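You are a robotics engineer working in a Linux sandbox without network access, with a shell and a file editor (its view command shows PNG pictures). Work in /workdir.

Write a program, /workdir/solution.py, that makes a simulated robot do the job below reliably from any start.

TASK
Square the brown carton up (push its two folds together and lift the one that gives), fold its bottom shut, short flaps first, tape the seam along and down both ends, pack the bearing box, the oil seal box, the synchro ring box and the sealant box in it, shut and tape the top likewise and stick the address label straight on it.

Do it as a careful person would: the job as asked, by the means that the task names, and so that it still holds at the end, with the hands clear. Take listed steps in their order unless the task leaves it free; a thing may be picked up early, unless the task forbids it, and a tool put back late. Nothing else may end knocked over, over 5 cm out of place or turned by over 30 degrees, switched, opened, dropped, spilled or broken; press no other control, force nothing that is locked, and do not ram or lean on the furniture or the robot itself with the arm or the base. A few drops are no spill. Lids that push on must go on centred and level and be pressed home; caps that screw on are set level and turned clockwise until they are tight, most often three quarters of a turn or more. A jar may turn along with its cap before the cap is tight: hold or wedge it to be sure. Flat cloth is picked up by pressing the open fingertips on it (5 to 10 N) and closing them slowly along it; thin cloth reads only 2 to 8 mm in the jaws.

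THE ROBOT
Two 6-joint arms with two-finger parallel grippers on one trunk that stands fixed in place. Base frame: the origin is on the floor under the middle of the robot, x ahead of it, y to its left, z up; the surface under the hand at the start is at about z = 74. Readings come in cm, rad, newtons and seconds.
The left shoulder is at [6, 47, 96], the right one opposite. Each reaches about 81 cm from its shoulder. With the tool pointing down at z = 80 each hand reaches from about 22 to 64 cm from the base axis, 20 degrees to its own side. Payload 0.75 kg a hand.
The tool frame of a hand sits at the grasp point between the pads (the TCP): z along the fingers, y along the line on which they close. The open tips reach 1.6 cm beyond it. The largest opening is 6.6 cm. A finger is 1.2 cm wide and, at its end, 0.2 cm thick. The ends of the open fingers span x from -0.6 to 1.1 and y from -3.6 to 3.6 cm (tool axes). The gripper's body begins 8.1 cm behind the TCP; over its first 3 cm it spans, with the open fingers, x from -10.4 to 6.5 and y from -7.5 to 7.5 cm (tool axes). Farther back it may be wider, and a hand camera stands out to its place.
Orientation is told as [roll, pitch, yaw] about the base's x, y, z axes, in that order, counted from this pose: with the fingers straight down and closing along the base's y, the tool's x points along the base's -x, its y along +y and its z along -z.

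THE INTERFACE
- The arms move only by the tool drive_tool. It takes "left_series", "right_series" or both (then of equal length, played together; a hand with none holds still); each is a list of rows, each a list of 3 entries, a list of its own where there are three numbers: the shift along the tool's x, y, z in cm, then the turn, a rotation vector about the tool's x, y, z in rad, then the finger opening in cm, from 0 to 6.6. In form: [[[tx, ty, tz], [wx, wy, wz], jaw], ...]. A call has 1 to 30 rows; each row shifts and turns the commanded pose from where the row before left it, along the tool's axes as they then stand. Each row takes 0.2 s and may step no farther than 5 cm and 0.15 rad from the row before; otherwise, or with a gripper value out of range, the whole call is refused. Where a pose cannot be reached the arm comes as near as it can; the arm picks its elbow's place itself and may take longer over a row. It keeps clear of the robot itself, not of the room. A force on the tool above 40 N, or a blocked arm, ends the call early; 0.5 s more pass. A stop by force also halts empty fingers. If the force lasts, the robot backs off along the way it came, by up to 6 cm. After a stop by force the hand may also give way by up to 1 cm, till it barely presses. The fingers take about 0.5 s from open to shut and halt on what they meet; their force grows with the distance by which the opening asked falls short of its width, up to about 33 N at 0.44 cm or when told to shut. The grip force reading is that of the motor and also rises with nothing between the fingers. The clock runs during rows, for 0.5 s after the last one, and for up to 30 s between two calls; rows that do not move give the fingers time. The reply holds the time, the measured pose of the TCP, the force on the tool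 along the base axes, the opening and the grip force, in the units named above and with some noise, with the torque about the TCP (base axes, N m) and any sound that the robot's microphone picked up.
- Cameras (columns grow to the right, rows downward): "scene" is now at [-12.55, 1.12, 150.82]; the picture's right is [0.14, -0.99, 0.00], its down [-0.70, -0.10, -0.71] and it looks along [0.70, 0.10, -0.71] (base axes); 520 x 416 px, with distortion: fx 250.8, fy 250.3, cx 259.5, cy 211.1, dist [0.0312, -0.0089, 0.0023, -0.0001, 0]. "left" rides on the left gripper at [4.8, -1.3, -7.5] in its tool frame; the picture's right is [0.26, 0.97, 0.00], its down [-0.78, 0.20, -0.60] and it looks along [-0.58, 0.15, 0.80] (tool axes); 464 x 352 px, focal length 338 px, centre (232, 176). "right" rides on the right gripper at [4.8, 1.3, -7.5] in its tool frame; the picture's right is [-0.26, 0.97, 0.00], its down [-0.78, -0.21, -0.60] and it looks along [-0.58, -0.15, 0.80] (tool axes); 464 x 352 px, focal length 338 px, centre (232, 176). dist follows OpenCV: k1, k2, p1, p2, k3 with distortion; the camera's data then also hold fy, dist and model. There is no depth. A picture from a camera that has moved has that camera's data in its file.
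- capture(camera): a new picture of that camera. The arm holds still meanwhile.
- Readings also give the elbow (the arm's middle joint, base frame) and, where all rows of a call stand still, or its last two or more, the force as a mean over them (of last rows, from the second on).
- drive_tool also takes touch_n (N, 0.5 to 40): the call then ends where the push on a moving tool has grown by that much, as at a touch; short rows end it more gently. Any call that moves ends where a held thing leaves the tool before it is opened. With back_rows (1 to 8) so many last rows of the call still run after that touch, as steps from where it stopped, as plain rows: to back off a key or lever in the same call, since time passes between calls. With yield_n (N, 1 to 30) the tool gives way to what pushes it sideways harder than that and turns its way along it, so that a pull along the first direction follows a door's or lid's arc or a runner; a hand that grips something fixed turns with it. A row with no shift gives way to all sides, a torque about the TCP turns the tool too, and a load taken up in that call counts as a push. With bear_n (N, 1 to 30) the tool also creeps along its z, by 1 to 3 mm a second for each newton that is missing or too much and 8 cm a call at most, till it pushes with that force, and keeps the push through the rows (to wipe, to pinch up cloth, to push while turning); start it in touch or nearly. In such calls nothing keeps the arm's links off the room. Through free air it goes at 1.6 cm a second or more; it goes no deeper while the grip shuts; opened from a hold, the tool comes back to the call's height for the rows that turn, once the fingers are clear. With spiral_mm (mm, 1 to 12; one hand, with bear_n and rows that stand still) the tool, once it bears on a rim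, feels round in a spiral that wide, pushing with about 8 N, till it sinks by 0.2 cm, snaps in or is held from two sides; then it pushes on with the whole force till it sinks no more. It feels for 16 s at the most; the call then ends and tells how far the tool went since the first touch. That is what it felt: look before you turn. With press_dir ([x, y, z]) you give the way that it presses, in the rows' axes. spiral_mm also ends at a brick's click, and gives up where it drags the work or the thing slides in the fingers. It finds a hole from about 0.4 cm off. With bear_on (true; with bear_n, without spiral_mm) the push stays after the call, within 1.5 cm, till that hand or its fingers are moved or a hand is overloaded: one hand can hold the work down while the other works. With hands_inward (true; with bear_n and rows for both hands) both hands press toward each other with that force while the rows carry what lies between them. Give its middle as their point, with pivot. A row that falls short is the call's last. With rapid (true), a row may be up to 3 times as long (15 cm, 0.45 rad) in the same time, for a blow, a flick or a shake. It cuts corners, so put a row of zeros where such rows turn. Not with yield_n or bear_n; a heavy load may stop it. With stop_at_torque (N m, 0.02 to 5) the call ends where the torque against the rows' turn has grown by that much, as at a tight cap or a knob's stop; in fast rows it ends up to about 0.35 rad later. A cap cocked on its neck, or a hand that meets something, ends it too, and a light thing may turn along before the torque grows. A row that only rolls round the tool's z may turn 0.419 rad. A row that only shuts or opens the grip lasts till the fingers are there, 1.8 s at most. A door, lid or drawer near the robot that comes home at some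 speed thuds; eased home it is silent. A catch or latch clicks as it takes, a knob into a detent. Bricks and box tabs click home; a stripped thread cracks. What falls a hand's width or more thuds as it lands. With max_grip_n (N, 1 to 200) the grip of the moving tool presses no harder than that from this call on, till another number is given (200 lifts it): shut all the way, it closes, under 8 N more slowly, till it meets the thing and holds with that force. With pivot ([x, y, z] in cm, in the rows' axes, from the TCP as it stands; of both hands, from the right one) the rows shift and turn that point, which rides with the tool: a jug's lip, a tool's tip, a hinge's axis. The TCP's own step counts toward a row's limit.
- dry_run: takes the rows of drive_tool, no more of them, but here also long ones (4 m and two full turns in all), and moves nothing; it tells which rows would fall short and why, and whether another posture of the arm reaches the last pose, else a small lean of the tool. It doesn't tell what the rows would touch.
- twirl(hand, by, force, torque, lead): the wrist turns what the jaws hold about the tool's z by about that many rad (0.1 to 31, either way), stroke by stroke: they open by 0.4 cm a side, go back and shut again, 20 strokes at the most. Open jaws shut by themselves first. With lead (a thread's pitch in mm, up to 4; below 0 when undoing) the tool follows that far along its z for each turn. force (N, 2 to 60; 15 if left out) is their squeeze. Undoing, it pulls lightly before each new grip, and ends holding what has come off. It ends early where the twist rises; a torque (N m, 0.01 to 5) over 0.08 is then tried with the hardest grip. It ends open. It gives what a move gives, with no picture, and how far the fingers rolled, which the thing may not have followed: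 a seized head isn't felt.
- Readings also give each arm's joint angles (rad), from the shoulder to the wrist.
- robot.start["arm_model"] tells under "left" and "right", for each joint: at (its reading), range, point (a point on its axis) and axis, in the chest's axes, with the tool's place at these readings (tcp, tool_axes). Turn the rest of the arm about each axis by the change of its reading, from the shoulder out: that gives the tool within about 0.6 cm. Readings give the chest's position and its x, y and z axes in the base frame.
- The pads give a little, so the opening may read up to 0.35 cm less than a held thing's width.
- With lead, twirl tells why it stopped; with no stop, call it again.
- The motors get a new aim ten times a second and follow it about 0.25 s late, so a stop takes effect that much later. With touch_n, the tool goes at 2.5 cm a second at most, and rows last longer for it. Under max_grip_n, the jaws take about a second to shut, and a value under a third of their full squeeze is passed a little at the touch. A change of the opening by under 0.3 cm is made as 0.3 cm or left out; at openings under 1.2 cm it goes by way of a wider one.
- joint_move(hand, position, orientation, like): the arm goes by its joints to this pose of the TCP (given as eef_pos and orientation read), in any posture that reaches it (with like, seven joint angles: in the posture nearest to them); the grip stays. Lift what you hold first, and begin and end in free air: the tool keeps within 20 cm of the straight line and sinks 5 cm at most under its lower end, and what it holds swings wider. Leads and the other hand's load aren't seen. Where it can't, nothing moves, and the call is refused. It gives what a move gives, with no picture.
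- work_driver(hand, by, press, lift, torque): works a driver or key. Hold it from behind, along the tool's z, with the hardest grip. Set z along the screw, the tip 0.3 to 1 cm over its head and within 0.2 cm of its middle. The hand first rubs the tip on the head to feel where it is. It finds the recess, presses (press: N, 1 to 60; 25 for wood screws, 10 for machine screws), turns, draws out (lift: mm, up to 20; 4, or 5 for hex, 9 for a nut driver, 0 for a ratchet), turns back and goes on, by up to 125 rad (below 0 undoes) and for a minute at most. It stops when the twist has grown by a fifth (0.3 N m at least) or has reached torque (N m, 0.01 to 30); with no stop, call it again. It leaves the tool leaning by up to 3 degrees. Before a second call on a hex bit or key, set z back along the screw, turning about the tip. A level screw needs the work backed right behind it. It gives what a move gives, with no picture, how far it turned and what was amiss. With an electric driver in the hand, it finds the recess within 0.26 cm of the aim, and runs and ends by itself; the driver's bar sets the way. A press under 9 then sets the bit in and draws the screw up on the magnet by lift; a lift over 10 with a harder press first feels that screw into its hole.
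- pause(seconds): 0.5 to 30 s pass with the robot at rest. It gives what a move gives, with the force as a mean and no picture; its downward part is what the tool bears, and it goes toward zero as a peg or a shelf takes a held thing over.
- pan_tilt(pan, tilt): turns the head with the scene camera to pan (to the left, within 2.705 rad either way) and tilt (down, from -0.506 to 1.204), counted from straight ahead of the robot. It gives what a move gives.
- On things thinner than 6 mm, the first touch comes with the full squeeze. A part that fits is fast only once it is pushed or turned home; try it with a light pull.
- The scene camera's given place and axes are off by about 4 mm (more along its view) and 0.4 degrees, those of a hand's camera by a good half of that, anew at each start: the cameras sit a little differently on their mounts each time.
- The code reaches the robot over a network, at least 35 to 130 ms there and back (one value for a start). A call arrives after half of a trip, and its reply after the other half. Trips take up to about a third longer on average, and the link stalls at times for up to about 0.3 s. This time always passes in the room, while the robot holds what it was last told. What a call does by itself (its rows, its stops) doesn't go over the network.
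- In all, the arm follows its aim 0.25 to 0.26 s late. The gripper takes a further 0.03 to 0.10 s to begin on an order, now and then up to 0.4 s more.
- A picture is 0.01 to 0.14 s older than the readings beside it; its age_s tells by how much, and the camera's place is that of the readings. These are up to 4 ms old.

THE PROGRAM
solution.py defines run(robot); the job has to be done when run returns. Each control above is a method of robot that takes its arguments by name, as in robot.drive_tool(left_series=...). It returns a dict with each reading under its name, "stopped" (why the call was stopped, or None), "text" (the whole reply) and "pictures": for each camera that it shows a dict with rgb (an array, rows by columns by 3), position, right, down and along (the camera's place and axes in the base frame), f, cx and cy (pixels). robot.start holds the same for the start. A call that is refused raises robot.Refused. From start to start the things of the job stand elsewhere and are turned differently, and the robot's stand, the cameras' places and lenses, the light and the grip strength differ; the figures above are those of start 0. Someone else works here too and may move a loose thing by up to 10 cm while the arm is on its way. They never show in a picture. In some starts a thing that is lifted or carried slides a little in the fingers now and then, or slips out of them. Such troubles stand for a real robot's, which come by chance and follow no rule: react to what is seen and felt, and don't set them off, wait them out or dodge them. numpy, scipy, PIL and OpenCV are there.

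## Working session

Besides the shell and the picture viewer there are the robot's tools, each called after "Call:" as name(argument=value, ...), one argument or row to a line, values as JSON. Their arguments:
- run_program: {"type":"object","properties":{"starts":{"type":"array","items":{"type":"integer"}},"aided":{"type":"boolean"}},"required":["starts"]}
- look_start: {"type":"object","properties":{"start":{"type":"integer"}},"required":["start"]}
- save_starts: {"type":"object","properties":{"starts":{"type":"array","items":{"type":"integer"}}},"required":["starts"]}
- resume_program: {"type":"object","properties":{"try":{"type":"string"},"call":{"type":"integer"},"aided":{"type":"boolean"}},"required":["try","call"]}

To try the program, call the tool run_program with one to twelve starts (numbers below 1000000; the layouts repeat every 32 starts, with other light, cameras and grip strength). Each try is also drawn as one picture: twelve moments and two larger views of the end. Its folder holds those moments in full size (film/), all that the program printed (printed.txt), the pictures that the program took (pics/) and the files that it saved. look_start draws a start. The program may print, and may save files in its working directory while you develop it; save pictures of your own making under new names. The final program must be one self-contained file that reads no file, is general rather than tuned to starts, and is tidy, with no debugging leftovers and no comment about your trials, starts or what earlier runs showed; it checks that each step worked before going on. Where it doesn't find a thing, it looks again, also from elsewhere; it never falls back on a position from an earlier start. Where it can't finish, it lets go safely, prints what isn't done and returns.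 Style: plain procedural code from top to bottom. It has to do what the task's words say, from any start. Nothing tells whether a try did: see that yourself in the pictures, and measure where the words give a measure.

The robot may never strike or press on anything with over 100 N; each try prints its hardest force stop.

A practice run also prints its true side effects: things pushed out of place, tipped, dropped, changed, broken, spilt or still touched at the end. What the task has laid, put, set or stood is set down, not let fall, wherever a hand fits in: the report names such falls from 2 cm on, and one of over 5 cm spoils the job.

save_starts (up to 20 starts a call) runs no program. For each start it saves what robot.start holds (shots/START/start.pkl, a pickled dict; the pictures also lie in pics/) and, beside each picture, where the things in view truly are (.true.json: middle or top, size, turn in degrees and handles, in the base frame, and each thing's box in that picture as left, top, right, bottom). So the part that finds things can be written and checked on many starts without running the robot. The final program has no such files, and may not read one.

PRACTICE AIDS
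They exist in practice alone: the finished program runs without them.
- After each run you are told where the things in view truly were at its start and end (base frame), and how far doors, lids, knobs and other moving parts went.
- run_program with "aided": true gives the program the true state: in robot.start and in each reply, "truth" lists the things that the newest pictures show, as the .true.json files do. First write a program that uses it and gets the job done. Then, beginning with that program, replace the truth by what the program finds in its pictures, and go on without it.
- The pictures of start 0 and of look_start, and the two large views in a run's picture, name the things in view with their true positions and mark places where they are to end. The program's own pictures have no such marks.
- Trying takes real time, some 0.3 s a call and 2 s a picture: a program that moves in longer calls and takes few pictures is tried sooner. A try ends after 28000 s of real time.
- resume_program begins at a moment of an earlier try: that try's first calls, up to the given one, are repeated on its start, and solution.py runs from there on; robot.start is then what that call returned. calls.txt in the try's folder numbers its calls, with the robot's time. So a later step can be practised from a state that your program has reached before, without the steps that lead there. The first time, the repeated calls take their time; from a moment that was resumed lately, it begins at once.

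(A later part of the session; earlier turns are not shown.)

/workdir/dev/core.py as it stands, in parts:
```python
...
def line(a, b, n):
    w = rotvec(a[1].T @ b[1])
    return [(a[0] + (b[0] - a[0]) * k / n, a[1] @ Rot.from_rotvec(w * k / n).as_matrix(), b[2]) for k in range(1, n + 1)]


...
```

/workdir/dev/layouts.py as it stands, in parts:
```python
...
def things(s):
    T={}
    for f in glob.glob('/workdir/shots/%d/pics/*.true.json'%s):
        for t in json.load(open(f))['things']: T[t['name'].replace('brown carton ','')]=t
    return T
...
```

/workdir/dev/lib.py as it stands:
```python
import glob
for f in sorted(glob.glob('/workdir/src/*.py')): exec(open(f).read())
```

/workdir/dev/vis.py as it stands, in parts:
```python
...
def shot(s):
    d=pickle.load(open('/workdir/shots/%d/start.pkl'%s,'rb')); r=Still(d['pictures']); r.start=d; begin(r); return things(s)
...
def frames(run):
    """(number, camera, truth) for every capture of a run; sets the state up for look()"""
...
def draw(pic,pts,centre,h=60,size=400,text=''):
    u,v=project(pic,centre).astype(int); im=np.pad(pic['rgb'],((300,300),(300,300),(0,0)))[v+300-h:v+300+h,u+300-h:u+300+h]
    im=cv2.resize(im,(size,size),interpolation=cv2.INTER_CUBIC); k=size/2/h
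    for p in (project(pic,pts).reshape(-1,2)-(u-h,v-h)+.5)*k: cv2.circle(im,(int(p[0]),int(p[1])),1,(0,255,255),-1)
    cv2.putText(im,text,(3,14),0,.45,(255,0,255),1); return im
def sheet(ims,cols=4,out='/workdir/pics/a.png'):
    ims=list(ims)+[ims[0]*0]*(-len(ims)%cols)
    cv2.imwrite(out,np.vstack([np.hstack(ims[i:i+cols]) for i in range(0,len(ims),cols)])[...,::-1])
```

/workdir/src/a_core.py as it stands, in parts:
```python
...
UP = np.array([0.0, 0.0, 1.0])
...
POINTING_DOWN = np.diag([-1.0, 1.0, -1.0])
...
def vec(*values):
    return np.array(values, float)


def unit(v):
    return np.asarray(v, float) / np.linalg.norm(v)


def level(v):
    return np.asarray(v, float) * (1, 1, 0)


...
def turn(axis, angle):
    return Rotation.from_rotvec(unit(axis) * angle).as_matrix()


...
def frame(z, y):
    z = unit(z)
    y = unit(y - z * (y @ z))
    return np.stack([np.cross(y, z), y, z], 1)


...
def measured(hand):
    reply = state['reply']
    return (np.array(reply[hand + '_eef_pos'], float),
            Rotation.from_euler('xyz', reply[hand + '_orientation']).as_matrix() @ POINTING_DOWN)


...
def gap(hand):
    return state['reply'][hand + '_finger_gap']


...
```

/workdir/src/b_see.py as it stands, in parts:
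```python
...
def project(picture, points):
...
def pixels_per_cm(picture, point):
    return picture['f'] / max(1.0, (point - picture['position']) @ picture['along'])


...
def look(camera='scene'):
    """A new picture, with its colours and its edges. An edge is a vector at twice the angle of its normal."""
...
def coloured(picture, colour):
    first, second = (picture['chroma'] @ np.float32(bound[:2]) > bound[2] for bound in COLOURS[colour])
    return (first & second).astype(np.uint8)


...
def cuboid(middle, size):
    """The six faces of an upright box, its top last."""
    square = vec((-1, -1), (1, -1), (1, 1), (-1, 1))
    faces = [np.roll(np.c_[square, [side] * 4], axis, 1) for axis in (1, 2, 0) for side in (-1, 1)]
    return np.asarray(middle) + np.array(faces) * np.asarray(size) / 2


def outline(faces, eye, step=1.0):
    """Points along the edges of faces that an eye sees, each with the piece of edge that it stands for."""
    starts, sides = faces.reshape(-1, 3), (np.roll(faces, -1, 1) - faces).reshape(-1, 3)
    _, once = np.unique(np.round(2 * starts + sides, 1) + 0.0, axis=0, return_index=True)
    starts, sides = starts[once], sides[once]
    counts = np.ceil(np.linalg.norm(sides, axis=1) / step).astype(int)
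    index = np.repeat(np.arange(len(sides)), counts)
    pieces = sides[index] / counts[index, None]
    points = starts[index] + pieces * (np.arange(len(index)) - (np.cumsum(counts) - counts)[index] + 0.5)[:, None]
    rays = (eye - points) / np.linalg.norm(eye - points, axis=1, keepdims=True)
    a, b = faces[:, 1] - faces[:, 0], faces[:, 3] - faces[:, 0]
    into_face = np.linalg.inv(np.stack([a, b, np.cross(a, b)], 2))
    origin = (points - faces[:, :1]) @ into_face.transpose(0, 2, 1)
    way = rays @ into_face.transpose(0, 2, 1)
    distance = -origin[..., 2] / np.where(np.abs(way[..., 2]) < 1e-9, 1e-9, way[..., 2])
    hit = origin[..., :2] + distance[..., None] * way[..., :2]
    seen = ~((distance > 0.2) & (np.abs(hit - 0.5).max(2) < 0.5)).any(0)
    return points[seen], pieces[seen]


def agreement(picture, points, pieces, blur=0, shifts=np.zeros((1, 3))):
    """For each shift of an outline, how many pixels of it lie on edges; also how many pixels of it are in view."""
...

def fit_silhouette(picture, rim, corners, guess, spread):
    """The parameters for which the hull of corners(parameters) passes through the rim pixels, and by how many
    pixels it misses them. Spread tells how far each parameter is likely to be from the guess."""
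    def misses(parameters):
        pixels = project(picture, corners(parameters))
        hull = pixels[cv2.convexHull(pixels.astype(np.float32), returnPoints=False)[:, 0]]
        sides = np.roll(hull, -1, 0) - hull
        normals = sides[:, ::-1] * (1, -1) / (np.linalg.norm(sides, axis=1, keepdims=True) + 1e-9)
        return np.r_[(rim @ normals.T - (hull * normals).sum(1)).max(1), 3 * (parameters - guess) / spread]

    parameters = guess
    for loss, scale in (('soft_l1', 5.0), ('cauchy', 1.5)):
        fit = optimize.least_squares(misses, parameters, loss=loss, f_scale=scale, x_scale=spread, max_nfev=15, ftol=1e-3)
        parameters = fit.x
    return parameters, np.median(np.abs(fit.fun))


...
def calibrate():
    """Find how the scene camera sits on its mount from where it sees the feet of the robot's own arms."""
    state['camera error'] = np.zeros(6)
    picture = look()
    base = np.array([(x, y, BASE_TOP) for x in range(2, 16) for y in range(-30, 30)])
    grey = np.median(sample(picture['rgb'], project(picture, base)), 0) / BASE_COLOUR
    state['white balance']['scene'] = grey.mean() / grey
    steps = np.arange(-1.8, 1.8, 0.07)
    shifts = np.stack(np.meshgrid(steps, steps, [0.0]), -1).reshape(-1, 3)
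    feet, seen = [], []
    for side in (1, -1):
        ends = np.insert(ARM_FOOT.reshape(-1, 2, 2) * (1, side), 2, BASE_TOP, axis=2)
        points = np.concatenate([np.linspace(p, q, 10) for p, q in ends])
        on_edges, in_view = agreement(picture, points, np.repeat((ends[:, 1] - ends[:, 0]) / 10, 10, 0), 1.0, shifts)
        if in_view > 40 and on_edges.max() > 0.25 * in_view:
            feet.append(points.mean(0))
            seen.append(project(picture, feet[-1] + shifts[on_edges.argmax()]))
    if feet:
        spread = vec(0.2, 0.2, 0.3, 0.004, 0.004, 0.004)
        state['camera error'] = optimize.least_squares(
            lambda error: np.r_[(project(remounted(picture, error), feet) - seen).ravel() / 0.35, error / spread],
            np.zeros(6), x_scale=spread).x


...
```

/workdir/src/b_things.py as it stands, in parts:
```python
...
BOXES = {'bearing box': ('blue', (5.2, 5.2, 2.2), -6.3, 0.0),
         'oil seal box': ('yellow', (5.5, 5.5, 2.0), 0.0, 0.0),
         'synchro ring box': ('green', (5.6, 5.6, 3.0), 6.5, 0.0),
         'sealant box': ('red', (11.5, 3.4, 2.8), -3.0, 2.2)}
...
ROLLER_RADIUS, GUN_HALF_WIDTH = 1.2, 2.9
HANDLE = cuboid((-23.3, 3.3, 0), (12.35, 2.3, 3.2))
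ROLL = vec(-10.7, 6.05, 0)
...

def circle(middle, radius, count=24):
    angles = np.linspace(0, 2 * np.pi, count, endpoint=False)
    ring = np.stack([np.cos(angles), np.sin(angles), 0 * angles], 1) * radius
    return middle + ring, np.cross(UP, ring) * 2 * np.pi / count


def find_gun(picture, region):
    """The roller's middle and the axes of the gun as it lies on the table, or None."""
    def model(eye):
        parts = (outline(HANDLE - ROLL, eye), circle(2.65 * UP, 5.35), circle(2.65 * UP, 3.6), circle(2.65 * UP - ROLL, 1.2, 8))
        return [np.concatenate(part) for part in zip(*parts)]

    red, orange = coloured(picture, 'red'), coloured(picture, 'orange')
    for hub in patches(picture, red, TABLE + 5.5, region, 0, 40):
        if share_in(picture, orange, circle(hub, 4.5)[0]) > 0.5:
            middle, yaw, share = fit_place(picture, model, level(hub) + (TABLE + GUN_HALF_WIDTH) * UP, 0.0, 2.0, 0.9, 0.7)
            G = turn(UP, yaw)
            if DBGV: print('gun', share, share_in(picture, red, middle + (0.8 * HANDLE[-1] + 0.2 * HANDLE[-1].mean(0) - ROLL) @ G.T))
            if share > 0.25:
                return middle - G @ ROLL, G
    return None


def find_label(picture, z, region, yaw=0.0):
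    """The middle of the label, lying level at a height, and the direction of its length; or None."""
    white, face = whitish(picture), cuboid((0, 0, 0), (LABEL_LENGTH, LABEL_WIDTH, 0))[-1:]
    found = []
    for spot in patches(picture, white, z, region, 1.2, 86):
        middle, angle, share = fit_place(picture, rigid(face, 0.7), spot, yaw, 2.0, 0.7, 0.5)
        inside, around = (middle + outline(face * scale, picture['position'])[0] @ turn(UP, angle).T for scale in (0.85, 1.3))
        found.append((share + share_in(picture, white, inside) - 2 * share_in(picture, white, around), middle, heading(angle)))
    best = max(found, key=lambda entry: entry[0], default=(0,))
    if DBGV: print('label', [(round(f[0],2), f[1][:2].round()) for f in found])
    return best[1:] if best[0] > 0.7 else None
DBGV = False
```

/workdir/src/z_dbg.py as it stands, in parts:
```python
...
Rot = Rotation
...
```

```bash
cd /workdir; cat > /tmp/v9.py <<'E'
exec(open('/workdir/dev/vis.py').read())
ims=[]; data=[]
def rounded(front,hw,hh,r):
    d=np.array([unit(v) for v in np.stack(np.meshgrid([0,.6,1],[-1,-.5,0,.5,1],[-1,-.5,0,.5,1]),-1).reshape(-1,3) if np.abs(v).max()==1])
    pts=vec(front-r,3.3,0)+r*d+np.where(d>=0,1,-1)*vec(0,hw-r,hh-r)
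    return np.r_[pts,pts-vec(7,0,0)]
def rim_of(pic):
    m=cv2.morphologyEx(((pic['chroma']@np.float32([1,-.55]))>.6).astype(np.uint8),cv2.MORPH_OPEN,np.ones((9,9)))
    c=max(cv2.findContours(m,cv2.RETR_EXTERNAL,cv2.CHAIN_APPROX_NONE)[0],key=cv2.contourArea)[::5,0].astype(float)
    return c[(c.min(1)>3)&(c[:,0]<460)&(c[:,1]<348)]
for run in ('073','074','075','076','077','078','079','080','081'):
  try:
    for n,cam,T in frames(run):
        if cam!='right' or not 1.9<gap('right')<2.6 or 'red tape gun' not in T: continue
        pic=look('right'); p,R=measured('right'); t=T['red tape gun']
        c,h=R.T@(vec(*t['centre'])-p),R.T@(vec(*t['handles'][0])-p)
        X=unit((c-h)*vec(1,0,1)); Y=vec(0,1,0); G=np.stack([X,Y,np.cross(X,Y)],1); tr=G.T@-(c+G@vec(14.15,-5.05,0))
        data.append((run,n,pic,p,R,rim_of(pic),tr,np.arcsin(X[2]),h))
  except Exception as e: print(run,e)
for shape in ((-17.15,1.15,1.6,.5),(-17.15,1.2,1.6,.4),(-17.15,1.1,1.6,.3)):
  H=rounded(*shape); print(shape); ims=[]
  for run,n,pic,p,R,rim,tr,tau,h in data:
    corners=lambda q: p+(H-vec(q[0],3.3,q[1]))@(R@turn((0,1,0),q[2])@POINTING_DOWN).T
    t=time.process_time(); q,miss=fit_silhouette(pic,rim,corners,vec(-18.4,-.7,.1),vec(1.5,1,.3))
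    print(run,n,q[:2],'%.1f'%np.degrees(q[2]),'miss %.1f'%miss,'true',tr,'%.1f'%np.degrees(tau),h,'%.2f'%(time.process_time()-t))
    im=pic['rgb'].copy(); cv2.polylines(im,[cv2.convexHull(project(pic,corners(q)).astype(np.int32))],1,(0,255,255))
    for a in rim.astype(int): cv2.circle(im,tuple(map(int,a)),1,(0,255,0),-1)
    ims.append(cv2.resize(im,(400,303)))
sheet(ims[:8])
E
OMP_NUM_THREADS=1 python3 -W ignore /tmp/v9.py
```

```text
(-17.15, 1.15, 1.6, 0.5)
073 120 [-19.92   0.51] -0.1 miss 3.5 true [-18.32   3.07  -0.88] 2.1 [ 5.14 -0.12 -1.07] 0.03
075 122 [-18.48   0.19] -0.9 miss 2.5 true [-18.03   3.12  -1.23] 6.3 [ 5.25 -0.   -1.81] 0.02
077 122 [-19.9    0.12] 4.1 miss 2.5 true [-18.04   2.79  -0.95] 7.8 [ 5.35  0.38 -1.69] 0.03
079 122 [-19.93   0.1 ] 4.5 miss 2.6 true [-18.05   2.87  -0.97] 7.4 [ 5.32  0.34 -1.68] 0.02
079 524 [-19.68   0.17] 4.4 miss 2.6 true [-18.33   2.83  -1.06] 6.8 [ 4.94  0.38 -1.65] 0.03
080 124 [-20.16   0.01] 4.6 miss 2.5 true [-18.33   2.68  -0.97] 7.7 [ 5.    0.45 -1.66] 0.03
080 485 [-18.49   0.19] 2.5 miss 2.9 true [-18.64   2.62  -1.08] 6.8 [ 4.74  0.48 -1.65] 0.03
081 125 [-19.75   0.94] -0.6 miss 3.4 true [-18.21   2.73   0.  ] 4.7 [ 5.24  0.4  -0.42] 0.04
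(-17.15, 1.2, 1.6, 0.4)
073 120 [-20.13   0.74] -0.1 miss 4.7 true [-18.32   3.07  -0.88] 2.1 [ 5.14 -0.12 -1.07] 0.03
075 122 [-18.62   0.43] -0.7 miss 3.4 true [-18.03   3.12  -1.23] 6.3 [ 5.25 -0.   -1.81] 0.03
077 122 [-20.09   0.32] 3.9 miss 3.4 true [-18.04   2.79  -0.95] 7.8 [ 5.35  0.38 -1.69] 0.03
079 122 [-20.09   0.28] 4.0 miss 3.9 true [-18.05   2.87  -0.97] 7.4 [ 5.32  0.34 -1.68] 0.03
079 524 [-19.89   0.39] 4.4 miss 4.3 true [-18.33   2.83  -1.06] 6.8 [ 4.94  0.38 -1.65] 0.03
080 124 [-20.13   0.1 ] 2.8 miss 4.5 true [-18.33   2.68  -0.97] 7.7 [ 5.    0.45 -1.66] 0.04
080 485 [-18.68   0.42] 2.7 miss 3.4 true [-18.64   2.62  -1.08] 6.8 [ 4.74  0.48 -1.65] 0.03
081 125 [-19.99   1.21] -0.1 miss 5.2 true [-18.21   2.73   0.  ] 4.7 [ 5.24  0.4  -0.42] 0.03
(-17.15, 1.1, 1.6, 0.3)
073 120 [-19.8    0.52] -0.4 miss 2.0 true [-18.32   3.07  -0.88] 2.1 [ 5.14 -0.12 -1.07] 0.03
075 122 [-18.4    0.25] -0.5 miss 2.6 true [-18.03   3.12  -1.23] 6.3 [ 5.25 -0.   -1.81] 0.02
077 122 [-19.82   0.16] 4.1 miss 2.4 true [-18.04   2.79  -0.95] 7.8 [ 5.35  0.38 -1.69] 0.03
079 122 [-19.85   0.14] 4.5 miss 2.4 true [-18.05   2.87  -0.97] 7.4 [ 5.32  0.34 -1.68] 0.03
079 524 [-19.59   0.21] 4.5 miss 3.8 true [-18.33   2.83  -1.06] 6.8 [ 4.94  0.38 -1.65] 0.02
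080 124 [-19.81   0.09] 5.3 miss 2.9 true [-18.33   2.68  -0.97] 7.7 [ 5.    0.45 -1.66] 0.03
080 485 [-18.67   0.27] 3.3 miss 3.0 true [-18.64   2.62  -1.08] 6.8 [ 4.74  0.48 -1.65] 0.03
081 125 [-19.64   0.95] -0.8 miss 2.3 true [-18.21   2.73   0.  ] 4.7 [ 5.24  0.4  -0.42] 0.04
```

View /workdir/pics/a.png

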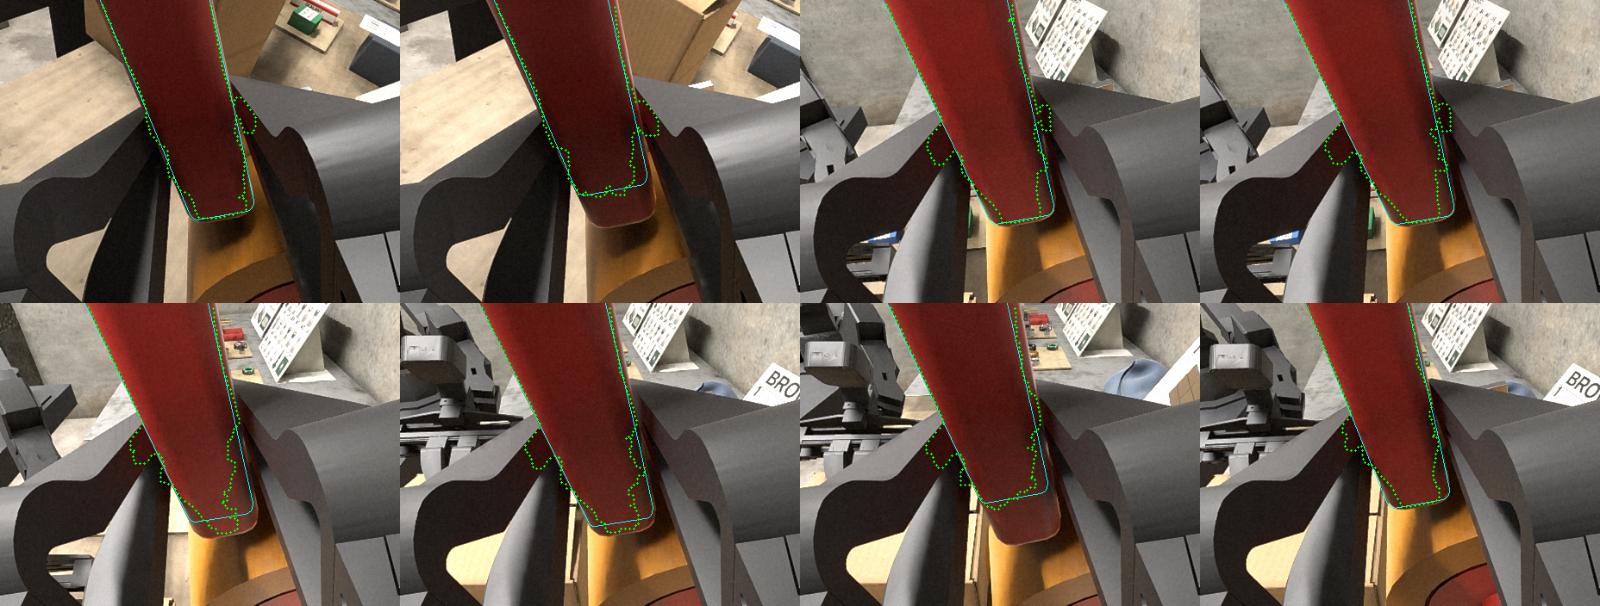

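```bash
cd /workdir; sed -i 's/)>.6).astype/)>.27).astype/; s/^for shape in .*/for shape in ((-17.15,1.1,1.6,.3),):/; s/np.ones((9,9)))/cv2.getStructuringElement(cv2.MORPH_ELLIPSE,(21,21)))/' /tmp/v9.py; OMP_NUM_THREADS=1 python3 -W ignore /tmp/v9.py; python3 - <<'E'
import sys; sys.path.insert(0,'/workdir/dev')
from layouts import *
for s in range(32):
    T=things(s)
    if 'red tape gun' in T: print(T['red tape gun']); break
E
```

```text
(-17.15, 1.1, 1.6, 0.3)
073 120 [-19.86   0.4 ] 1.3 miss 1.2 true [-18.32   3.07  -0.88] 2.1 [ 5.14 -0.12 -1.07] 0.03
075 122 [-21.82  -0.2 ] -176.9 miss 2.5 true [-18.03   3.12  -1.23] 6.3 [ 5.25 -0.   -1.81] 0.02
077 122 [-19.87   0.11] 4.2 miss 4.5 true [-18.04   2.79  -0.95] 7.8 [ 5.35  0.38 -1.69] 0.02
079 122 [-19.86   0.07] 4.3 miss 4.2 true [-18.05   2.87  -0.97] 7.4 [ 5.32  0.34 -1.68] 0.02
079 524 [-20.01  -0.06] 1.1 miss 4.1 true [-18.33   2.83  -1.06] 6.8 [ 4.94  0.38 -1.65] 0.03
080 124 [-19.97  -0.11] 3.0 miss 3.1 true [-18.33   2.68  -0.97] 7.7 [ 5.    0.45 -1.66] 0.03
080 485 [-20.19  -0.11] -2.0 miss 5.9 true [-18.64   2.62  -1.08] 6.8 [ 4.74  0.48 -1.65] 0.03
081 125 [-20.     1.09] 2.8 miss 1.2 true [-18.21   2.73   0.  ] 4.7 [ 5.24  0.4  -0.42] 0.02
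{'name': 'red tape gun', 'centre': [44.4, -49.7, 76.9], 'size': [30.7, 12.5, 5.8], 'yaw': -9.0, 'tilt': 0, 'foot_top_z': [74.0, 79.8], 'handles': [[34.9, -49.9, 76.9]]}
```

View /workdir/pics/a.png

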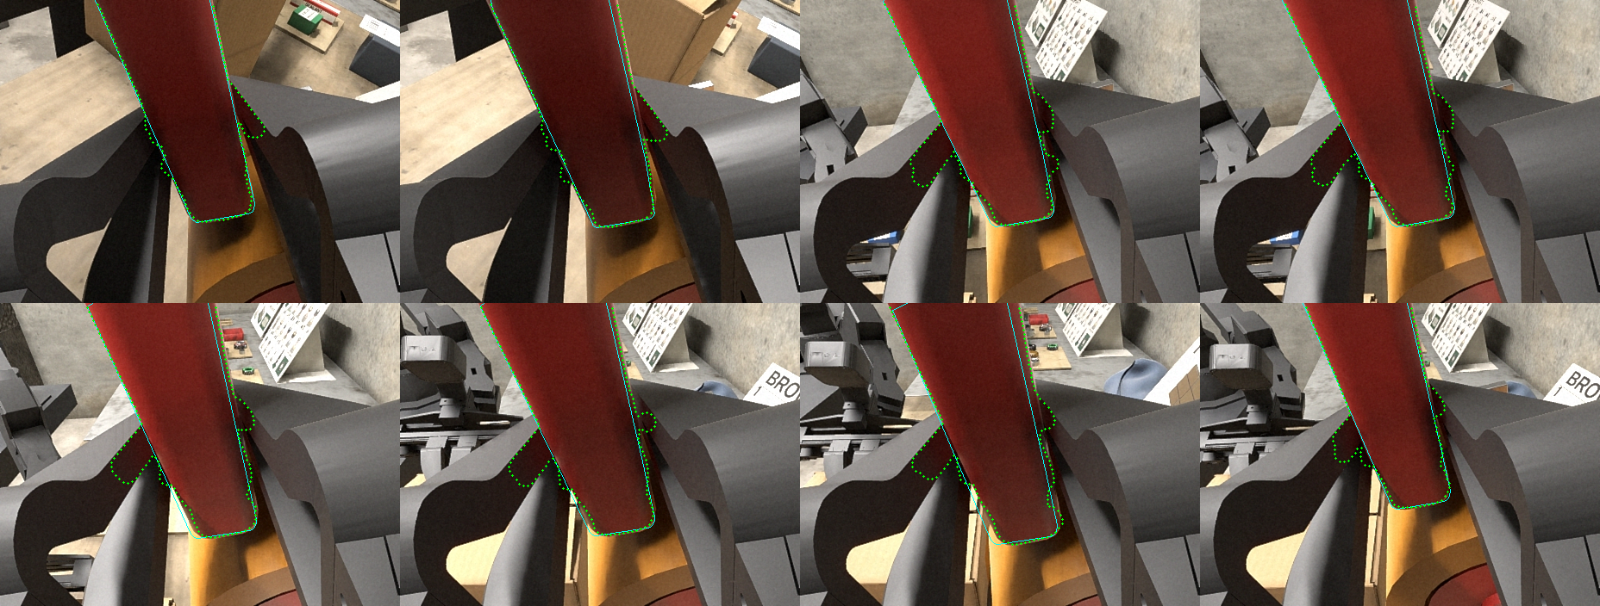

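```bash
cd /workdir; cat > /tmp/v10.py <<'E'
exec(open('/workdir/dev/vis.py').read())
ims=[]
for run in ('073','075','079','080','081'):
    for n,cam,T in frames(run):
        if cam!='scene' or not 1.9<gap('right')<2.6 or 'red tape gun' not in T: continue
        calibrate(); pic=look(); p,R=measured('right'); t=T['red tape gun']
        d=vec(*t['centre'])-vec(*t['handles'][0]); G=Rot.align_vectors([d,R[:,1]],[vec(9.35,1.7,0),vec(0,1,0)],weights=[1,10])[0].as_matrix(); o=vec(*t['centre'])+G@vec(14.15,-5.05,0)
        pts=np.r_[HANDLE.reshape(-1,3),circle(ROLL+2.4*UP,5.35,12)[0],circle(ROLL-2.4*UP,5.35,12)[0],circle(2.4*UP,1.2,4)[0],circle(-2.4*UP,1.2,4)[0]]
        ims.append(draw(pic,o+pts@G.T,o+G@ROLL-3*G[:,0],48,400,text='%s %d'%(run,n)))
print(len(ims)); sheet(ims[::max(1,len(ims)//8)][:8])
E
python3 -W ignore /tmp/v10.py
```

```text
19
```

View /workdir/pics/a.png

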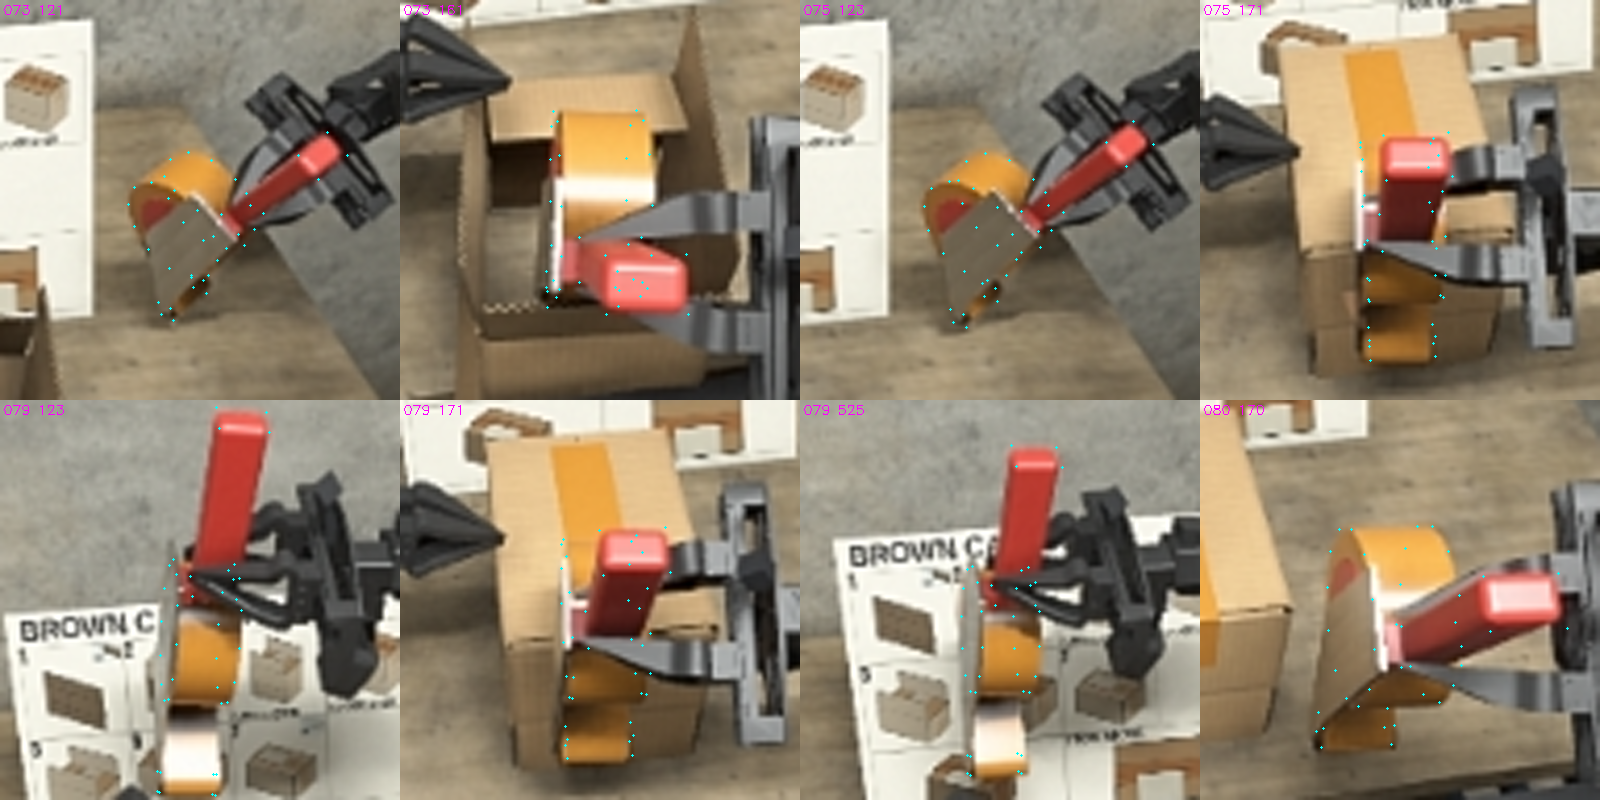

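```bash
cd /workdir; python3 - <<'E'
s=open('src/b_see.py').read()
s=s.replace('''def fit_silhouette(''','''def fit_edges(picture, model, guess, spread, blurs):
    """The parameters, within about their spread of a guess, for which the outline model(parameters) lies best on
    the edges; also the share of it that is found."""
    def cost(x, blur):
        on_edges, in_view = agreement(picture, *model(guess + x * spread), blur)
        return 0.003 * x @ x - on_edges[0] / in_view

    x = np.zeros(len(guess))
    for blur in blurs:
        simplex = x + 0.7 * blur / blurs[0] * (np.eye(len(x) + 1)[:, 1:] - 0.3)
        fit = optimize.minimize(cost, x, (blur,), 'Nelder-Mead', options=dict(initial_simplex=simplex, maxfev=60, xatol=0.02))
        x = fit.x
    return guess + x * spread, -fit.fun


def fit_silhouette(''')
s=s.replace('''def outline(faces''','''def line(p, q, count):
    """The outline of a straight edge."""
    return np.linspace(p, q, 2 * count + 1)[1::2], np.tile(np.subtract(q, p) / count, (count, 1))


def circle(middle, radius, count=24):
    """The outline of a level circle."""
    angles = np.linspace(0, 2 * np.pi, count, endpoint=False)
    ring = np.stack([np.cos(angles), np.sin(angles), 0 * angles], 1) * radius
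    return middle + ring, np.cross(UP, ring) * 2 * np.pi / count


def joined(outlines):
    return [np.concatenate(part) for part in zip(*outlines)]


def outline(faces''')
s=s.replace('''        points = np.concatenate([np.linspace(p, q, 10) for p, q in ends])
        on_edges, in_view = agreement(picture, points, np.repeat((ends[:, 1] - ends[:, 0]) / 10, 10, 0), 1.0, shifts)
''','''        points, pieces = joined(line(p, q, 10) for p, q in ends)
        on_edges, in_view = agreement(picture, points, pieces, 1.0, shifts)
''')
open('src/b_see.py','w').write(s)
s=open('src/b_things.py').read()
a=s.index('def circle('); b=s.index('def find_gun(')
s=s[:a]+s[b:]
s=s.replace('''        parts = (outline(HANDLE - ROLL, eye), circle(2.65 * UP, 5.35), circle(2.65 * UP, 3.6), circle(2.65 * UP - ROLL, 1.2, 8))
        return [np.concatenate(part) for part in zip(*parts)]
''','''        return joined((outline(HANDLE - ROLL, eye), circle(2.65 * UP, 5.35), circle(2.65 * UP, 3.6),
                       circle(2.65 * UP - ROLL, ROLLER_RADIUS, 8)))
''')
s=s.replace("HANDLE = cuboid((-23.3, 3.3, 0), (12.35, 2.3, 3.2))","HANDLE = cuboid((-22.8, 3.3, 0), (13.4, 2.2, 3.1))")
s=s.replace('''def find_label(''','''def grip_on_gun(hold):
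    """The hand's pose in the gun's frame. A hold is the TCP's distance from the roller, and how far the handle at
    the TCP and the roller lie beyond the TCP along the fingers."""
    swing = np.arcsin(np.clip((hold[2] - hold[1]) / hold[0], -0.9, 0.9))
    return vec(-hold[0], 3.3, hold[1]), (turn((0, 1, 0), swing) @ POINTING_DOWN).T


def held_gun(hold):
    """The roller's middle and the gun's axes for a hold, as the right hand stands."""
    (p, R), (grip, axes) = measured('right'), grip_on_gun(hold)
    G = R @ axes.T
    return p - G @ grip, G


def see_handle(hold):
    """The hold on the gun as the hand's camera sees it, and the share of the handle's outline that is found."""
    picture = look('right')
    eye = (picture['position'] - held_gun(hold)[0]) @ held_gun(hold)[1]
    corners = [vec(-16.1, 3.3 + side * 1.05, 1.5) for side in (-1, 1)]
    points, pieces = joined([line(*corners, 12)] + [line(corner - vec(7, 0, 0), corner, 20) for corner in corners])

    def model(trial):
        roller, G = held_gun(trial)
        return roller + points @ G.T, pieces @ G.T

    return fit_edges(picture, model, hold, vec(0.7, 0.7, 2.0), (10, 4, 1.5))


def see_held_gun(hold):
    """The hold on the gun as the scene camera sees it, edge on, and the share of its outline that is found."""
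    picture = look()
    roller, G = held_gun(hold)
    parts = [outline(HANDLE + vec(0, 0, 0), (picture['position'] - roller) @ G), line((0.8, -0.9, -2.4), (0.8, -0.9, 2.4), 8)]
    for side in (-2.4, 2.4):
        parts += [line((0, -1.2, side), (-6, 1, side), 8), line((-7, 2, side), (-13, 1, side), 8)]
    points, pieces = joined(parts)

    def model(trial):
        roller, G = held_gun(trial)
        return roller + points @ G.T, pieces @ G.T

    starts = [hold + vec(0, 0, aside) for aside in (-2.5, 0, 2.5)]
    return max((fit_edges(picture, model, start, vec(0.8, 0.8, 1.5), (2.5, 1.0)) for start in starts), key=lambda fit: fit[1])


def see_box_closely(hand, name, top, yaw):
    """The middle of a box's top and its yaw as a hand's camera sees it from close by, or None."""
    picture = look(hand)
    colour, size = BOXES[name][:2]
    body = cuboid(-size[2] / 2 * UP, size)[-2:].reshape(-1, 3)
    corners = lambda place, margin=0.0: place[:3] + (body + margin * level(np.sign(body))) @ turn(UP, place[3]).T
    near = np.zeros(picture['rgb'].shape[:2], np.uint8)
    cv2.fillConvexPoly(near, cv2.convexHull(project(picture, corners(np.r_[top, yaw], 2.5)).astype(np.int32)), 1)
    mask = cv2.morphologyEx(coloured(picture, colour) & near, cv2.MORPH_OPEN, np.ones((5, 5)))
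    if mask.sum() < 3 * pixels_per_cm(picture, top) ** 2:
        return None
    cv2.fillConvexPoly(near, cv2.convexHull(cv2.findNonZero(mask)), 2)
    rim = np.argwhere((near == 2) & ndimage.binary_dilation(near < 2) & (cv2.dilate(mask, np.ones((5, 5))) > 0))[::4, ::-1]
    place, miss = fit_silhouette(picture, rim, corners, np.r_[top, yaw], vec(2, 2, 0.5, 0.3))
    if DBGV: print('close', name, place - np.r_[top, yaw], 'miss %.1f' % miss, len(rim))
    return (place[:3], place[3]) if miss < 4 else None


def find_label(''')
open('src/b_things.py','w').write(s)
E
cat > /tmp/v11.py <<'E'
exec(open('/workdir/dev/vis.py').read())
for run in ('073','075','077','079','080','081'):
    for n,cam,T in frames(run):
        if not 1.9<gap('right')<2.6 or 'red tape gun' not in T or cam=='left': continue
        p,R=measured('right'); t=T['red tape gun']
        if p[0]<45: continue
        c,h=R.T@(vec(*t['centre'])-p),R.T@(vec(*t['handles'][0])-p)
        X=unit((c-h)*vec(1,0,1)); Y=vec(0,1,0); G=np.stack([X,Y,np.cross(X,Y)],1); tr=G.T@-(c+G@vec(14.15,-5.05,0)); true=vec(-tr[0],tr[2],tr[2]-tr[0]*X[2])
        t=time.process_time()
        if cam=='scene': calibrate(); hold,sh=see_held_gun(vec(18.4,-.5,1))
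        else: hold,sh=see_handle(vec(18.4,0,1))
        print(run,n,cam,hold,'%.2f'%sh,'true',true,'%.2f'%(time.process_time()-t))
E
OMP_NUM_THREADS=1 python3 -W ignore /tmp/v11.py
```

```text
073 120 right [18.59  0.33  0.25] 0.41 true [18.32 -0.88 -0.21] 0.14
073 121 scene [17.65 -1.55  1.81] 0.23 true [18.32 -0.88 -0.21] 0.48
075 122 right [18.54  0.05  0.16] 0.33 true [18.03 -1.23  0.74] 0.15
075 123 scene [17.2  -1.65  2.31] 0.28 true [18.03 -1.23  0.74] 0.42
077 122 right [18.57  0.05  0.91] 0.31 true [18.04 -0.95  1.49] 0.12
077 123 scene [18.06 -0.81  1.36] 0.45 true [18.04 -0.95  1.49] 0.33
079 122 right [18.6   0.03  1.02] 0.31 true [18.05 -0.97  1.37] 0.16
079 123 scene [18.13 -0.89  1.25] 0.45 true [18.07 -0.97  1.37] 0.52
079 524 right [19.25  0.13  1.36] 0.30 true [18.33 -1.06  1.11] 0.18
079 525 scene [18.35 -0.81  1.14] 0.34 true [18.35 -1.06  1.1 ] 0.54
080 124 right [19.28  0.08  1.97] 0.29 true [18.33 -0.97  1.49] 0.17
080 125 scene [18.24 -0.63  1.76] 0.35 true [18.33 -0.97  1.49] 0.47
080 485 right [19.65  0.17  0.76] 0.29 true [18.64 -1.08  1.13] 0.15
080 486 scene [18.48 -0.77  1.24] 0.34 true [18.64 -1.08  1.13] 0.39
081 125 right [18.72  1.02  1.4 ] 0.36 true [18.21  0.    1.49] 0.16
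081 126 scene [18.15  0.26  1.53] 0.35 true [18.21  0.01  1.48] 0.43
```

```bash
cd /workdir
grep -h "nom" runs/081_start15/printed.txt | cut -c1-135; cat dev/fake.py; cat /tmp/r3.py; python3 dev/layouts.py | cut -c1-150 | sed 's/array//g'
```

```text
#129 beside nom [13.7  0.2 -6.1] true [13.8  0.2 -6. ] trim [-0.2 -0.   2.6] gap 2.16 tau 5 box [-0.  -0.3] [90, 88]
#137 wall 8.2 nom [10.3 -0.1 -5. ] true [12.4 -0.1 -4.8] trim [-0.1  1.5  2.6] gap 2.27 tau 5 box [-0.  -0.3] [90, 88]
#138 on 8.1 nom [ 8.9  0.3 -4.8] true [11.4  0.3 -4.7] trim [-0.1  1.2  3.2] gap 2.3 tau 5 box [-0.9 -0.2] [90, 88]
#139 on 8.2 nom [ 9.   0.2 -3.1] true [11.4  0.2 -3. ] trim [-0.1  0.9  3.3] gap 2.3 tau 5 box [-0.9 -0.2] [90, 88]
#140 on 8.2 nom [ 9.   0.2 -2. ] true [11.5  0.2 -1.9] trim [-0.1  0.7  3.3] gap 2.3 tau 5 box [-0.9 -0.2] [90, 88]
#141 on 8.2 nom [ 9.   0.3 -1. ] true [11.5  0.3 -0.9] trim [-0.2  0.5  3.3] gap 2.3 tau 5 box [-0.9 -0.2] [90, 88]
#142 on 8.3 nom [8.5 0.4 0.2] true [10.7  0.4  0.3] trim [-0.2  0.4  3. ] gap 2.3 tau 5 box [-0.9 -0.2] [90, 88]
#143 edge nom [8.9 0.3 0.5] true [10.7  0.4  0.4] trim [-0.2  0.2  3.1] gap 2.27 tau 5 box [-0.9 -0.2] [90, 88]
#145 over nom [ 9.7 -0.4  0.5] true [10.6 -0.4  0.4] trim [-1.1  0.6  2.1] gap 2.2 tau 5 box [-0.9 -0.2] [90, 88]
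#149 top nom [ 1.7 -0.   0.8] true [ 3.6 -0.   1.1] trim [-0.5  0.2  0. ] gap 2.23 tau 4 box [-0.9 -0.2] [90, 89]
#157 top nom [-12.8  -0.    0.2] true [-9.5 -0.   1.1] trim [-0.3  0.1 -0.5] gap 2.38 tau 2 box [-0.9 -0.1] [89, 90]
#159 past nom [-16.7  -0.5  -2.2] true [-16.6  -0.5  -2.7] trim [-0.  -0.1  1.1] gap 2.2 tau 2 box [-0.9 -0.1] [89, 90]
#161 lean nom [-14.3  -0.   -2.3] true [-13.6  -0.   -2.8] trim [0.2 0.  0.6] gap 2.2 tau 2 box [-0.9 -0.1] [89, 90]
#163 wall 11.8 nom [-12.9   0.   -2.4] true [-13.5   0.   -4.2] trim [ 0.2 -0.   0.7] gap 2.34 tau 2 box [-0.9 -0.1] [89, 90]
#164 on 11.7 nom [-12.7   0.4  -2.9] true [-13.5   0.4  -5. ] trim [ 0.2 -0.1  0.6] gap 2.38 tau 2 box [-0.9 -0.1] [89, 90]
#165 on 11.8 nom [-12.6   0.2  -3.9] true [-13.2   0.2  -5.9] trim [ 0.2 -0.2  0.6] gap 2.38 tau 2 box [-0.9 -0.1] [89, 90]
#168 cut nom [-13.    0.1  -4.5] true [-15.3   0.1  -5.5] trim [ 0.2 -0.   1.7] gap 2.38 tau 3 box [-0.6 -0.2] [89, 90]
#171 away nom [-16.4 -12.1  -1.6] true [-17.9 -12.1  -2.9] trim [-0.1 -0.1  0.8] gap 2.3 tau 3 box [-0.6 -0.2] [89, 90]
# kinematic stand-in: follows rows exactly, notes the least slack and clearance per tag
exec(open('/workdir/dev/lib.py').read())
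class Fake:
    class Refused(Exception): pass
    def __init__(s):
        s.pose={h:(vec(30,50*SIDE[h],108),tilted(heading(0),.5)) for h in HANDS}; s.flip={h:False for h in HANDS}; s.jaw={h:6.6 for h in HANDS}
        s.worst={}; s.start=s.reply()
    def reply(s):
        r={'stopped':None,'text':''}
        for h in HANDS:
            p,R=s.pose[h]; q=joints_for(h,p,R,s.flip[h]); g=-SIDE[h]
            r[h+'_eef_pos']=p; r[h+'_orientation']=Rot.from_matrix(R@POINTING_DOWN).as_euler('xyz'); r[h+'_finger_gap']=s.jaw[h]
            r[h+'_joint angles']=[g*q[0],q[1],0,q[2],g*q[3],q[4],g*q[5]]; r[h+'_contact_force']=[0,0,0]
        return r
    def note(s,h,jump=0):
        p,R=s.pose[h]; q=joints_for(h,p,R,s.flip[h])
        v=[1.2-q[1],q[2]-.55,3-q[2],3.05-abs(q[3]),2.15-q[4],q[4]+1.8,3.05-abs(q[5]),.6-jump]
        d=np.linalg.norm(p-20*R[:,2]-SHOULDER[h])
        if d>60: v[1]=(60-d)/10
        k=int(np.argmin(v)); w=s.worst.get(h,(9,'',0))
        s.worst[h]=(min(w[0],v[k]),['q2','far','near','q5','q6','q6-','q7','jump'][k] if v[k]<w[0] else w[1],max(w[2],d))
    def drive_tool(s,**k):
        for h in HANDS:
            for t,w,j in k.get(h+'_series',[]):
                p,R=s.pose[h]; q0=joints_for(h,p,R,s.flip[h]); s.pose[h]=(p+R@t,R@Rot.from_rotvec(w).as_matrix()); s.jaw[h]=j
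                s.note(h,np.abs(joints_for(h,*s.pose[h],s.flip[h])-q0).max()/3)
        return s.reply()
    def joint_move(s,hand,position,orientation,like):
        s.pose[hand]=(vec(*position),Rot.from_euler('xyz',orientation).as_matrix()@POINTING_DOWN); s.flip[hand]=like[5]<0; s.note(hand)
        return s.reply()
def brief(*a): pass
def rep(*a): pass
def truth(*a): pass
def tape_st(*a): pass
def see_gun_in_hand(): return state['grip']
def travel(hand,pose,flip=False):
    r=state['robot']; r.pose[hand]=pose[:2]; r.flip[hand]=flip; r.note(hand); state['reply']=r.reply(); restart(hand,pose[:2])
def correct(*a,**k): pass
def trial(fn,*a):
    r=state['robot']; r.worst={}
    fn(*a)
    return ' '.join('%s%5.2f %-4s %2.0f'%(h[0],*r.worst[h]) for h in HANDS if h in r.worst)
def watch_gun(*a): pass
exec(open('/workdir/dev/fake.py').read())
import json
labs=[]
for s in range(32):
    for t in json.load(open('/workdir/shots/%d/pics/000_scene.true.json'%s))['things']:
        if t['name']=='address label': labs.append((s,vec(*t['centre']),t['yaw']))
print([(s,int(c[0]),int(c[1]),int(y)) for s,c,y in labs])
for hand in HANDS:
  for tilt in (1.0,1.25):
   for skew in (0.2,0.5,0.8):
    for roll in (np.pi/2,-np.pi/2):
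     for flip in (False,True):
        out=[]
        ax=lambda f,pitch: turn(np.cross(UP,f),pitch)@turn(UP,-skew*SIDE[hand])@tilted(f,tilt,roll)
        for s,c,yaw in labs:
            f=heading(np.radians(yaw+90)); e=c-5.7*f
            P=[tip_at(e+i*f+u*UP,ax(f,0)) for i,u in ((-5,0),(1.5,0),(-3,.5),(-9,3),(-10,8))]
            out.append(min(min(slack(hand,*p,flip),abs(joints_for(hand,*p,flip)[4])-.15) for p in P))
        f=heading(0); pl=max(min(slack(hand,*tip_at(vec(x,-11,z),ax(f,tilt-1.0)),fl) for x,z in ((38,85),(41,95),(33,87))) for fl in (0,1))
        print(hand,tilt,skew,round(roll),flip,'ok',sum(o>0.03 for o in out),'place %.2f'%pl) if sum(o>0.03 for o in out)>3 and pl>0 else 0
0 A [40.  5.] yaw -66 dL 54 C [ 55. -29.] B (([43., 27.]), 19.0) G None lab [65. 17.]
1 A [39.  4.] yaw -75 dL 55 C [ 49. -32.] B (([39., 28.]), -9.0) G None lab [58. 22.]
2 A [46.  1.] yaw -92 dL 62 C [ 45. -36.] B (([43., 20.]), 169.0) G None lab [67. 13.]
3 A [33. -0.] yaw -68 dL 54 C [ 47. -34.] B (([42., 22.]), 66.0) G None lab [64. 17.]
4 A [37. -1.] yaw -65 dL 57 C [ 53. -35.] B (([44., 25.]), 21.0) G None lab [64.  9.]
5 A [43. -2.] yaw -105 dL 61 C [ 33. -38.] B (([44., 21.]), 152.0) G None lab [64.  8.]
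6 A [ 42. -15.] yaw -78 dL 72 C [ 50. -51.] B None G None lab [ 63. -11.]
7 A [33.  5.] yaw -91 dL 50 C [ 33. -32.] B (([40., 23.]), 175.0) G None lab [59.  9.]
8 A [45.  6.] yaw -99 dL 57 C [ 40. -31.] B (([51., 22.]), -89.0) G None lab [70. 18.]
9 A [ 42. -16.] yaw -90 dL 73 C [ 42. -54.] B (([38.,  4.]), 178.0) G None lab [63. -7.]
10 A [42.  2.] yaw -72 dL 57 C [ 53. -33.] B (([42., 22.]), -45.0) G None lab [64. 13.]
11 A [41. 12.] yaw -100 dL 50 C [ 35. -25.] B (([40., 25.]), 87.0) G None lab [62. 16.]
12 A [49. -4.] yaw -98 dL 67 C [ 44. -41.] B (([40., 15.]), -88.0) G (([ 44., -50.]), -9.0) lab [62. 11.]
13 A [40.  2.] yaw -83 dL 56 C [ 44. -35.] B (([39., 23.]), 12.0) G None lab [59. 12.]
14 A [33. -3.] yaw -60 dL 57 C [ 52. -35.] B (([41., 20.]), -87.0) G (([ 42., -45.]), -3.0) lab [61. 17.]
15 A [43.  8.] yaw -90 dL 53 C [ 42. -29.] B (([42., 22.]), -90.0) G None lab [63. 18.]
16 A [40.  3.] yaw -89 dL 55 C [ 41. -33.] B (([42., 16.]), -93.0) G None lab [66.  9.]
17 A [41.  1.] yaw -81 dL 58 C [ 47. -35.] B (([45., 22.]), 157.0) G None lab [65. 10.]
18 A [41. -8.] yaw -94 dL 65 C [ 38. -45.] B (([41., 12.]), 159.0) G None lab [63.  5.]
19 A [40. -2.] yaw -102 dL 60 C [ 32. -39.] B (([41., 15.]), -8.0) G None lab [59.  8.]
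20 A [46. -2.] yaw -113 dL 63 C [ 32. -36.] B (([41., 17.]), -91.0) G None lab [61. 12.]
21 A [48. -2.] yaw -108 dL 64 C [ 37. -37.] B (([44., 20.]), 94.0) G None lab [63. 11.]
22 A [48.  4.] yaw -99 dL 60 C [ 42. -33.] B (([43., 17.]), -91.0) G None lab [63. 12.]
23 A [ 43. -19.] yaw -104 dL 75 C [ 34. -55.] B (([42.,  3.]), 114.0) G None lab [ 65. -10.]
24 A [40.  1.] yaw -86 dL 57 C [ 43. -36.] B (([38., 23.]), -17.0) G None lab [59.  8.]
25 A [44.  2.] yaw -102 dL 59 C [ 36. -34.] B (([42., 17.]), -89.0) G None lab [63. 13.]
26 A [ 36. -16.] yaw -85 dL 70 C [ 39. -53.] B (([39.,  8.]), -90.0) G None lab [60. -7.]
27 A [32. -5.] yaw -54 dL 58 C [ 54. -35.] B (([42., 14.]), -103.0) G None lab [62. 13.]
28 A [ 36. -20.] yaw -65 dL 73 C [ 52. -53.] B (([41.,  5.]), 130.0) G (([ 43., -63.]), -1.0) lab [ 65. -12.]
29 A [43.  2.] yaw -85 dL 58 C [ 46. -35.] B (([43., 23.]), -62.0) G None lab [65.  9.]
30 A [45.  2.] yaw -93 dL 59 C [ 43. -35.] B (([45., 21.]), 31.0) G None lab [69. 17.]
31 A [49.  3.] yaw -101 dL 61 C [ 42. -33.] B (([41., 19.]), 83.0) G None lab [61. 17.]
```

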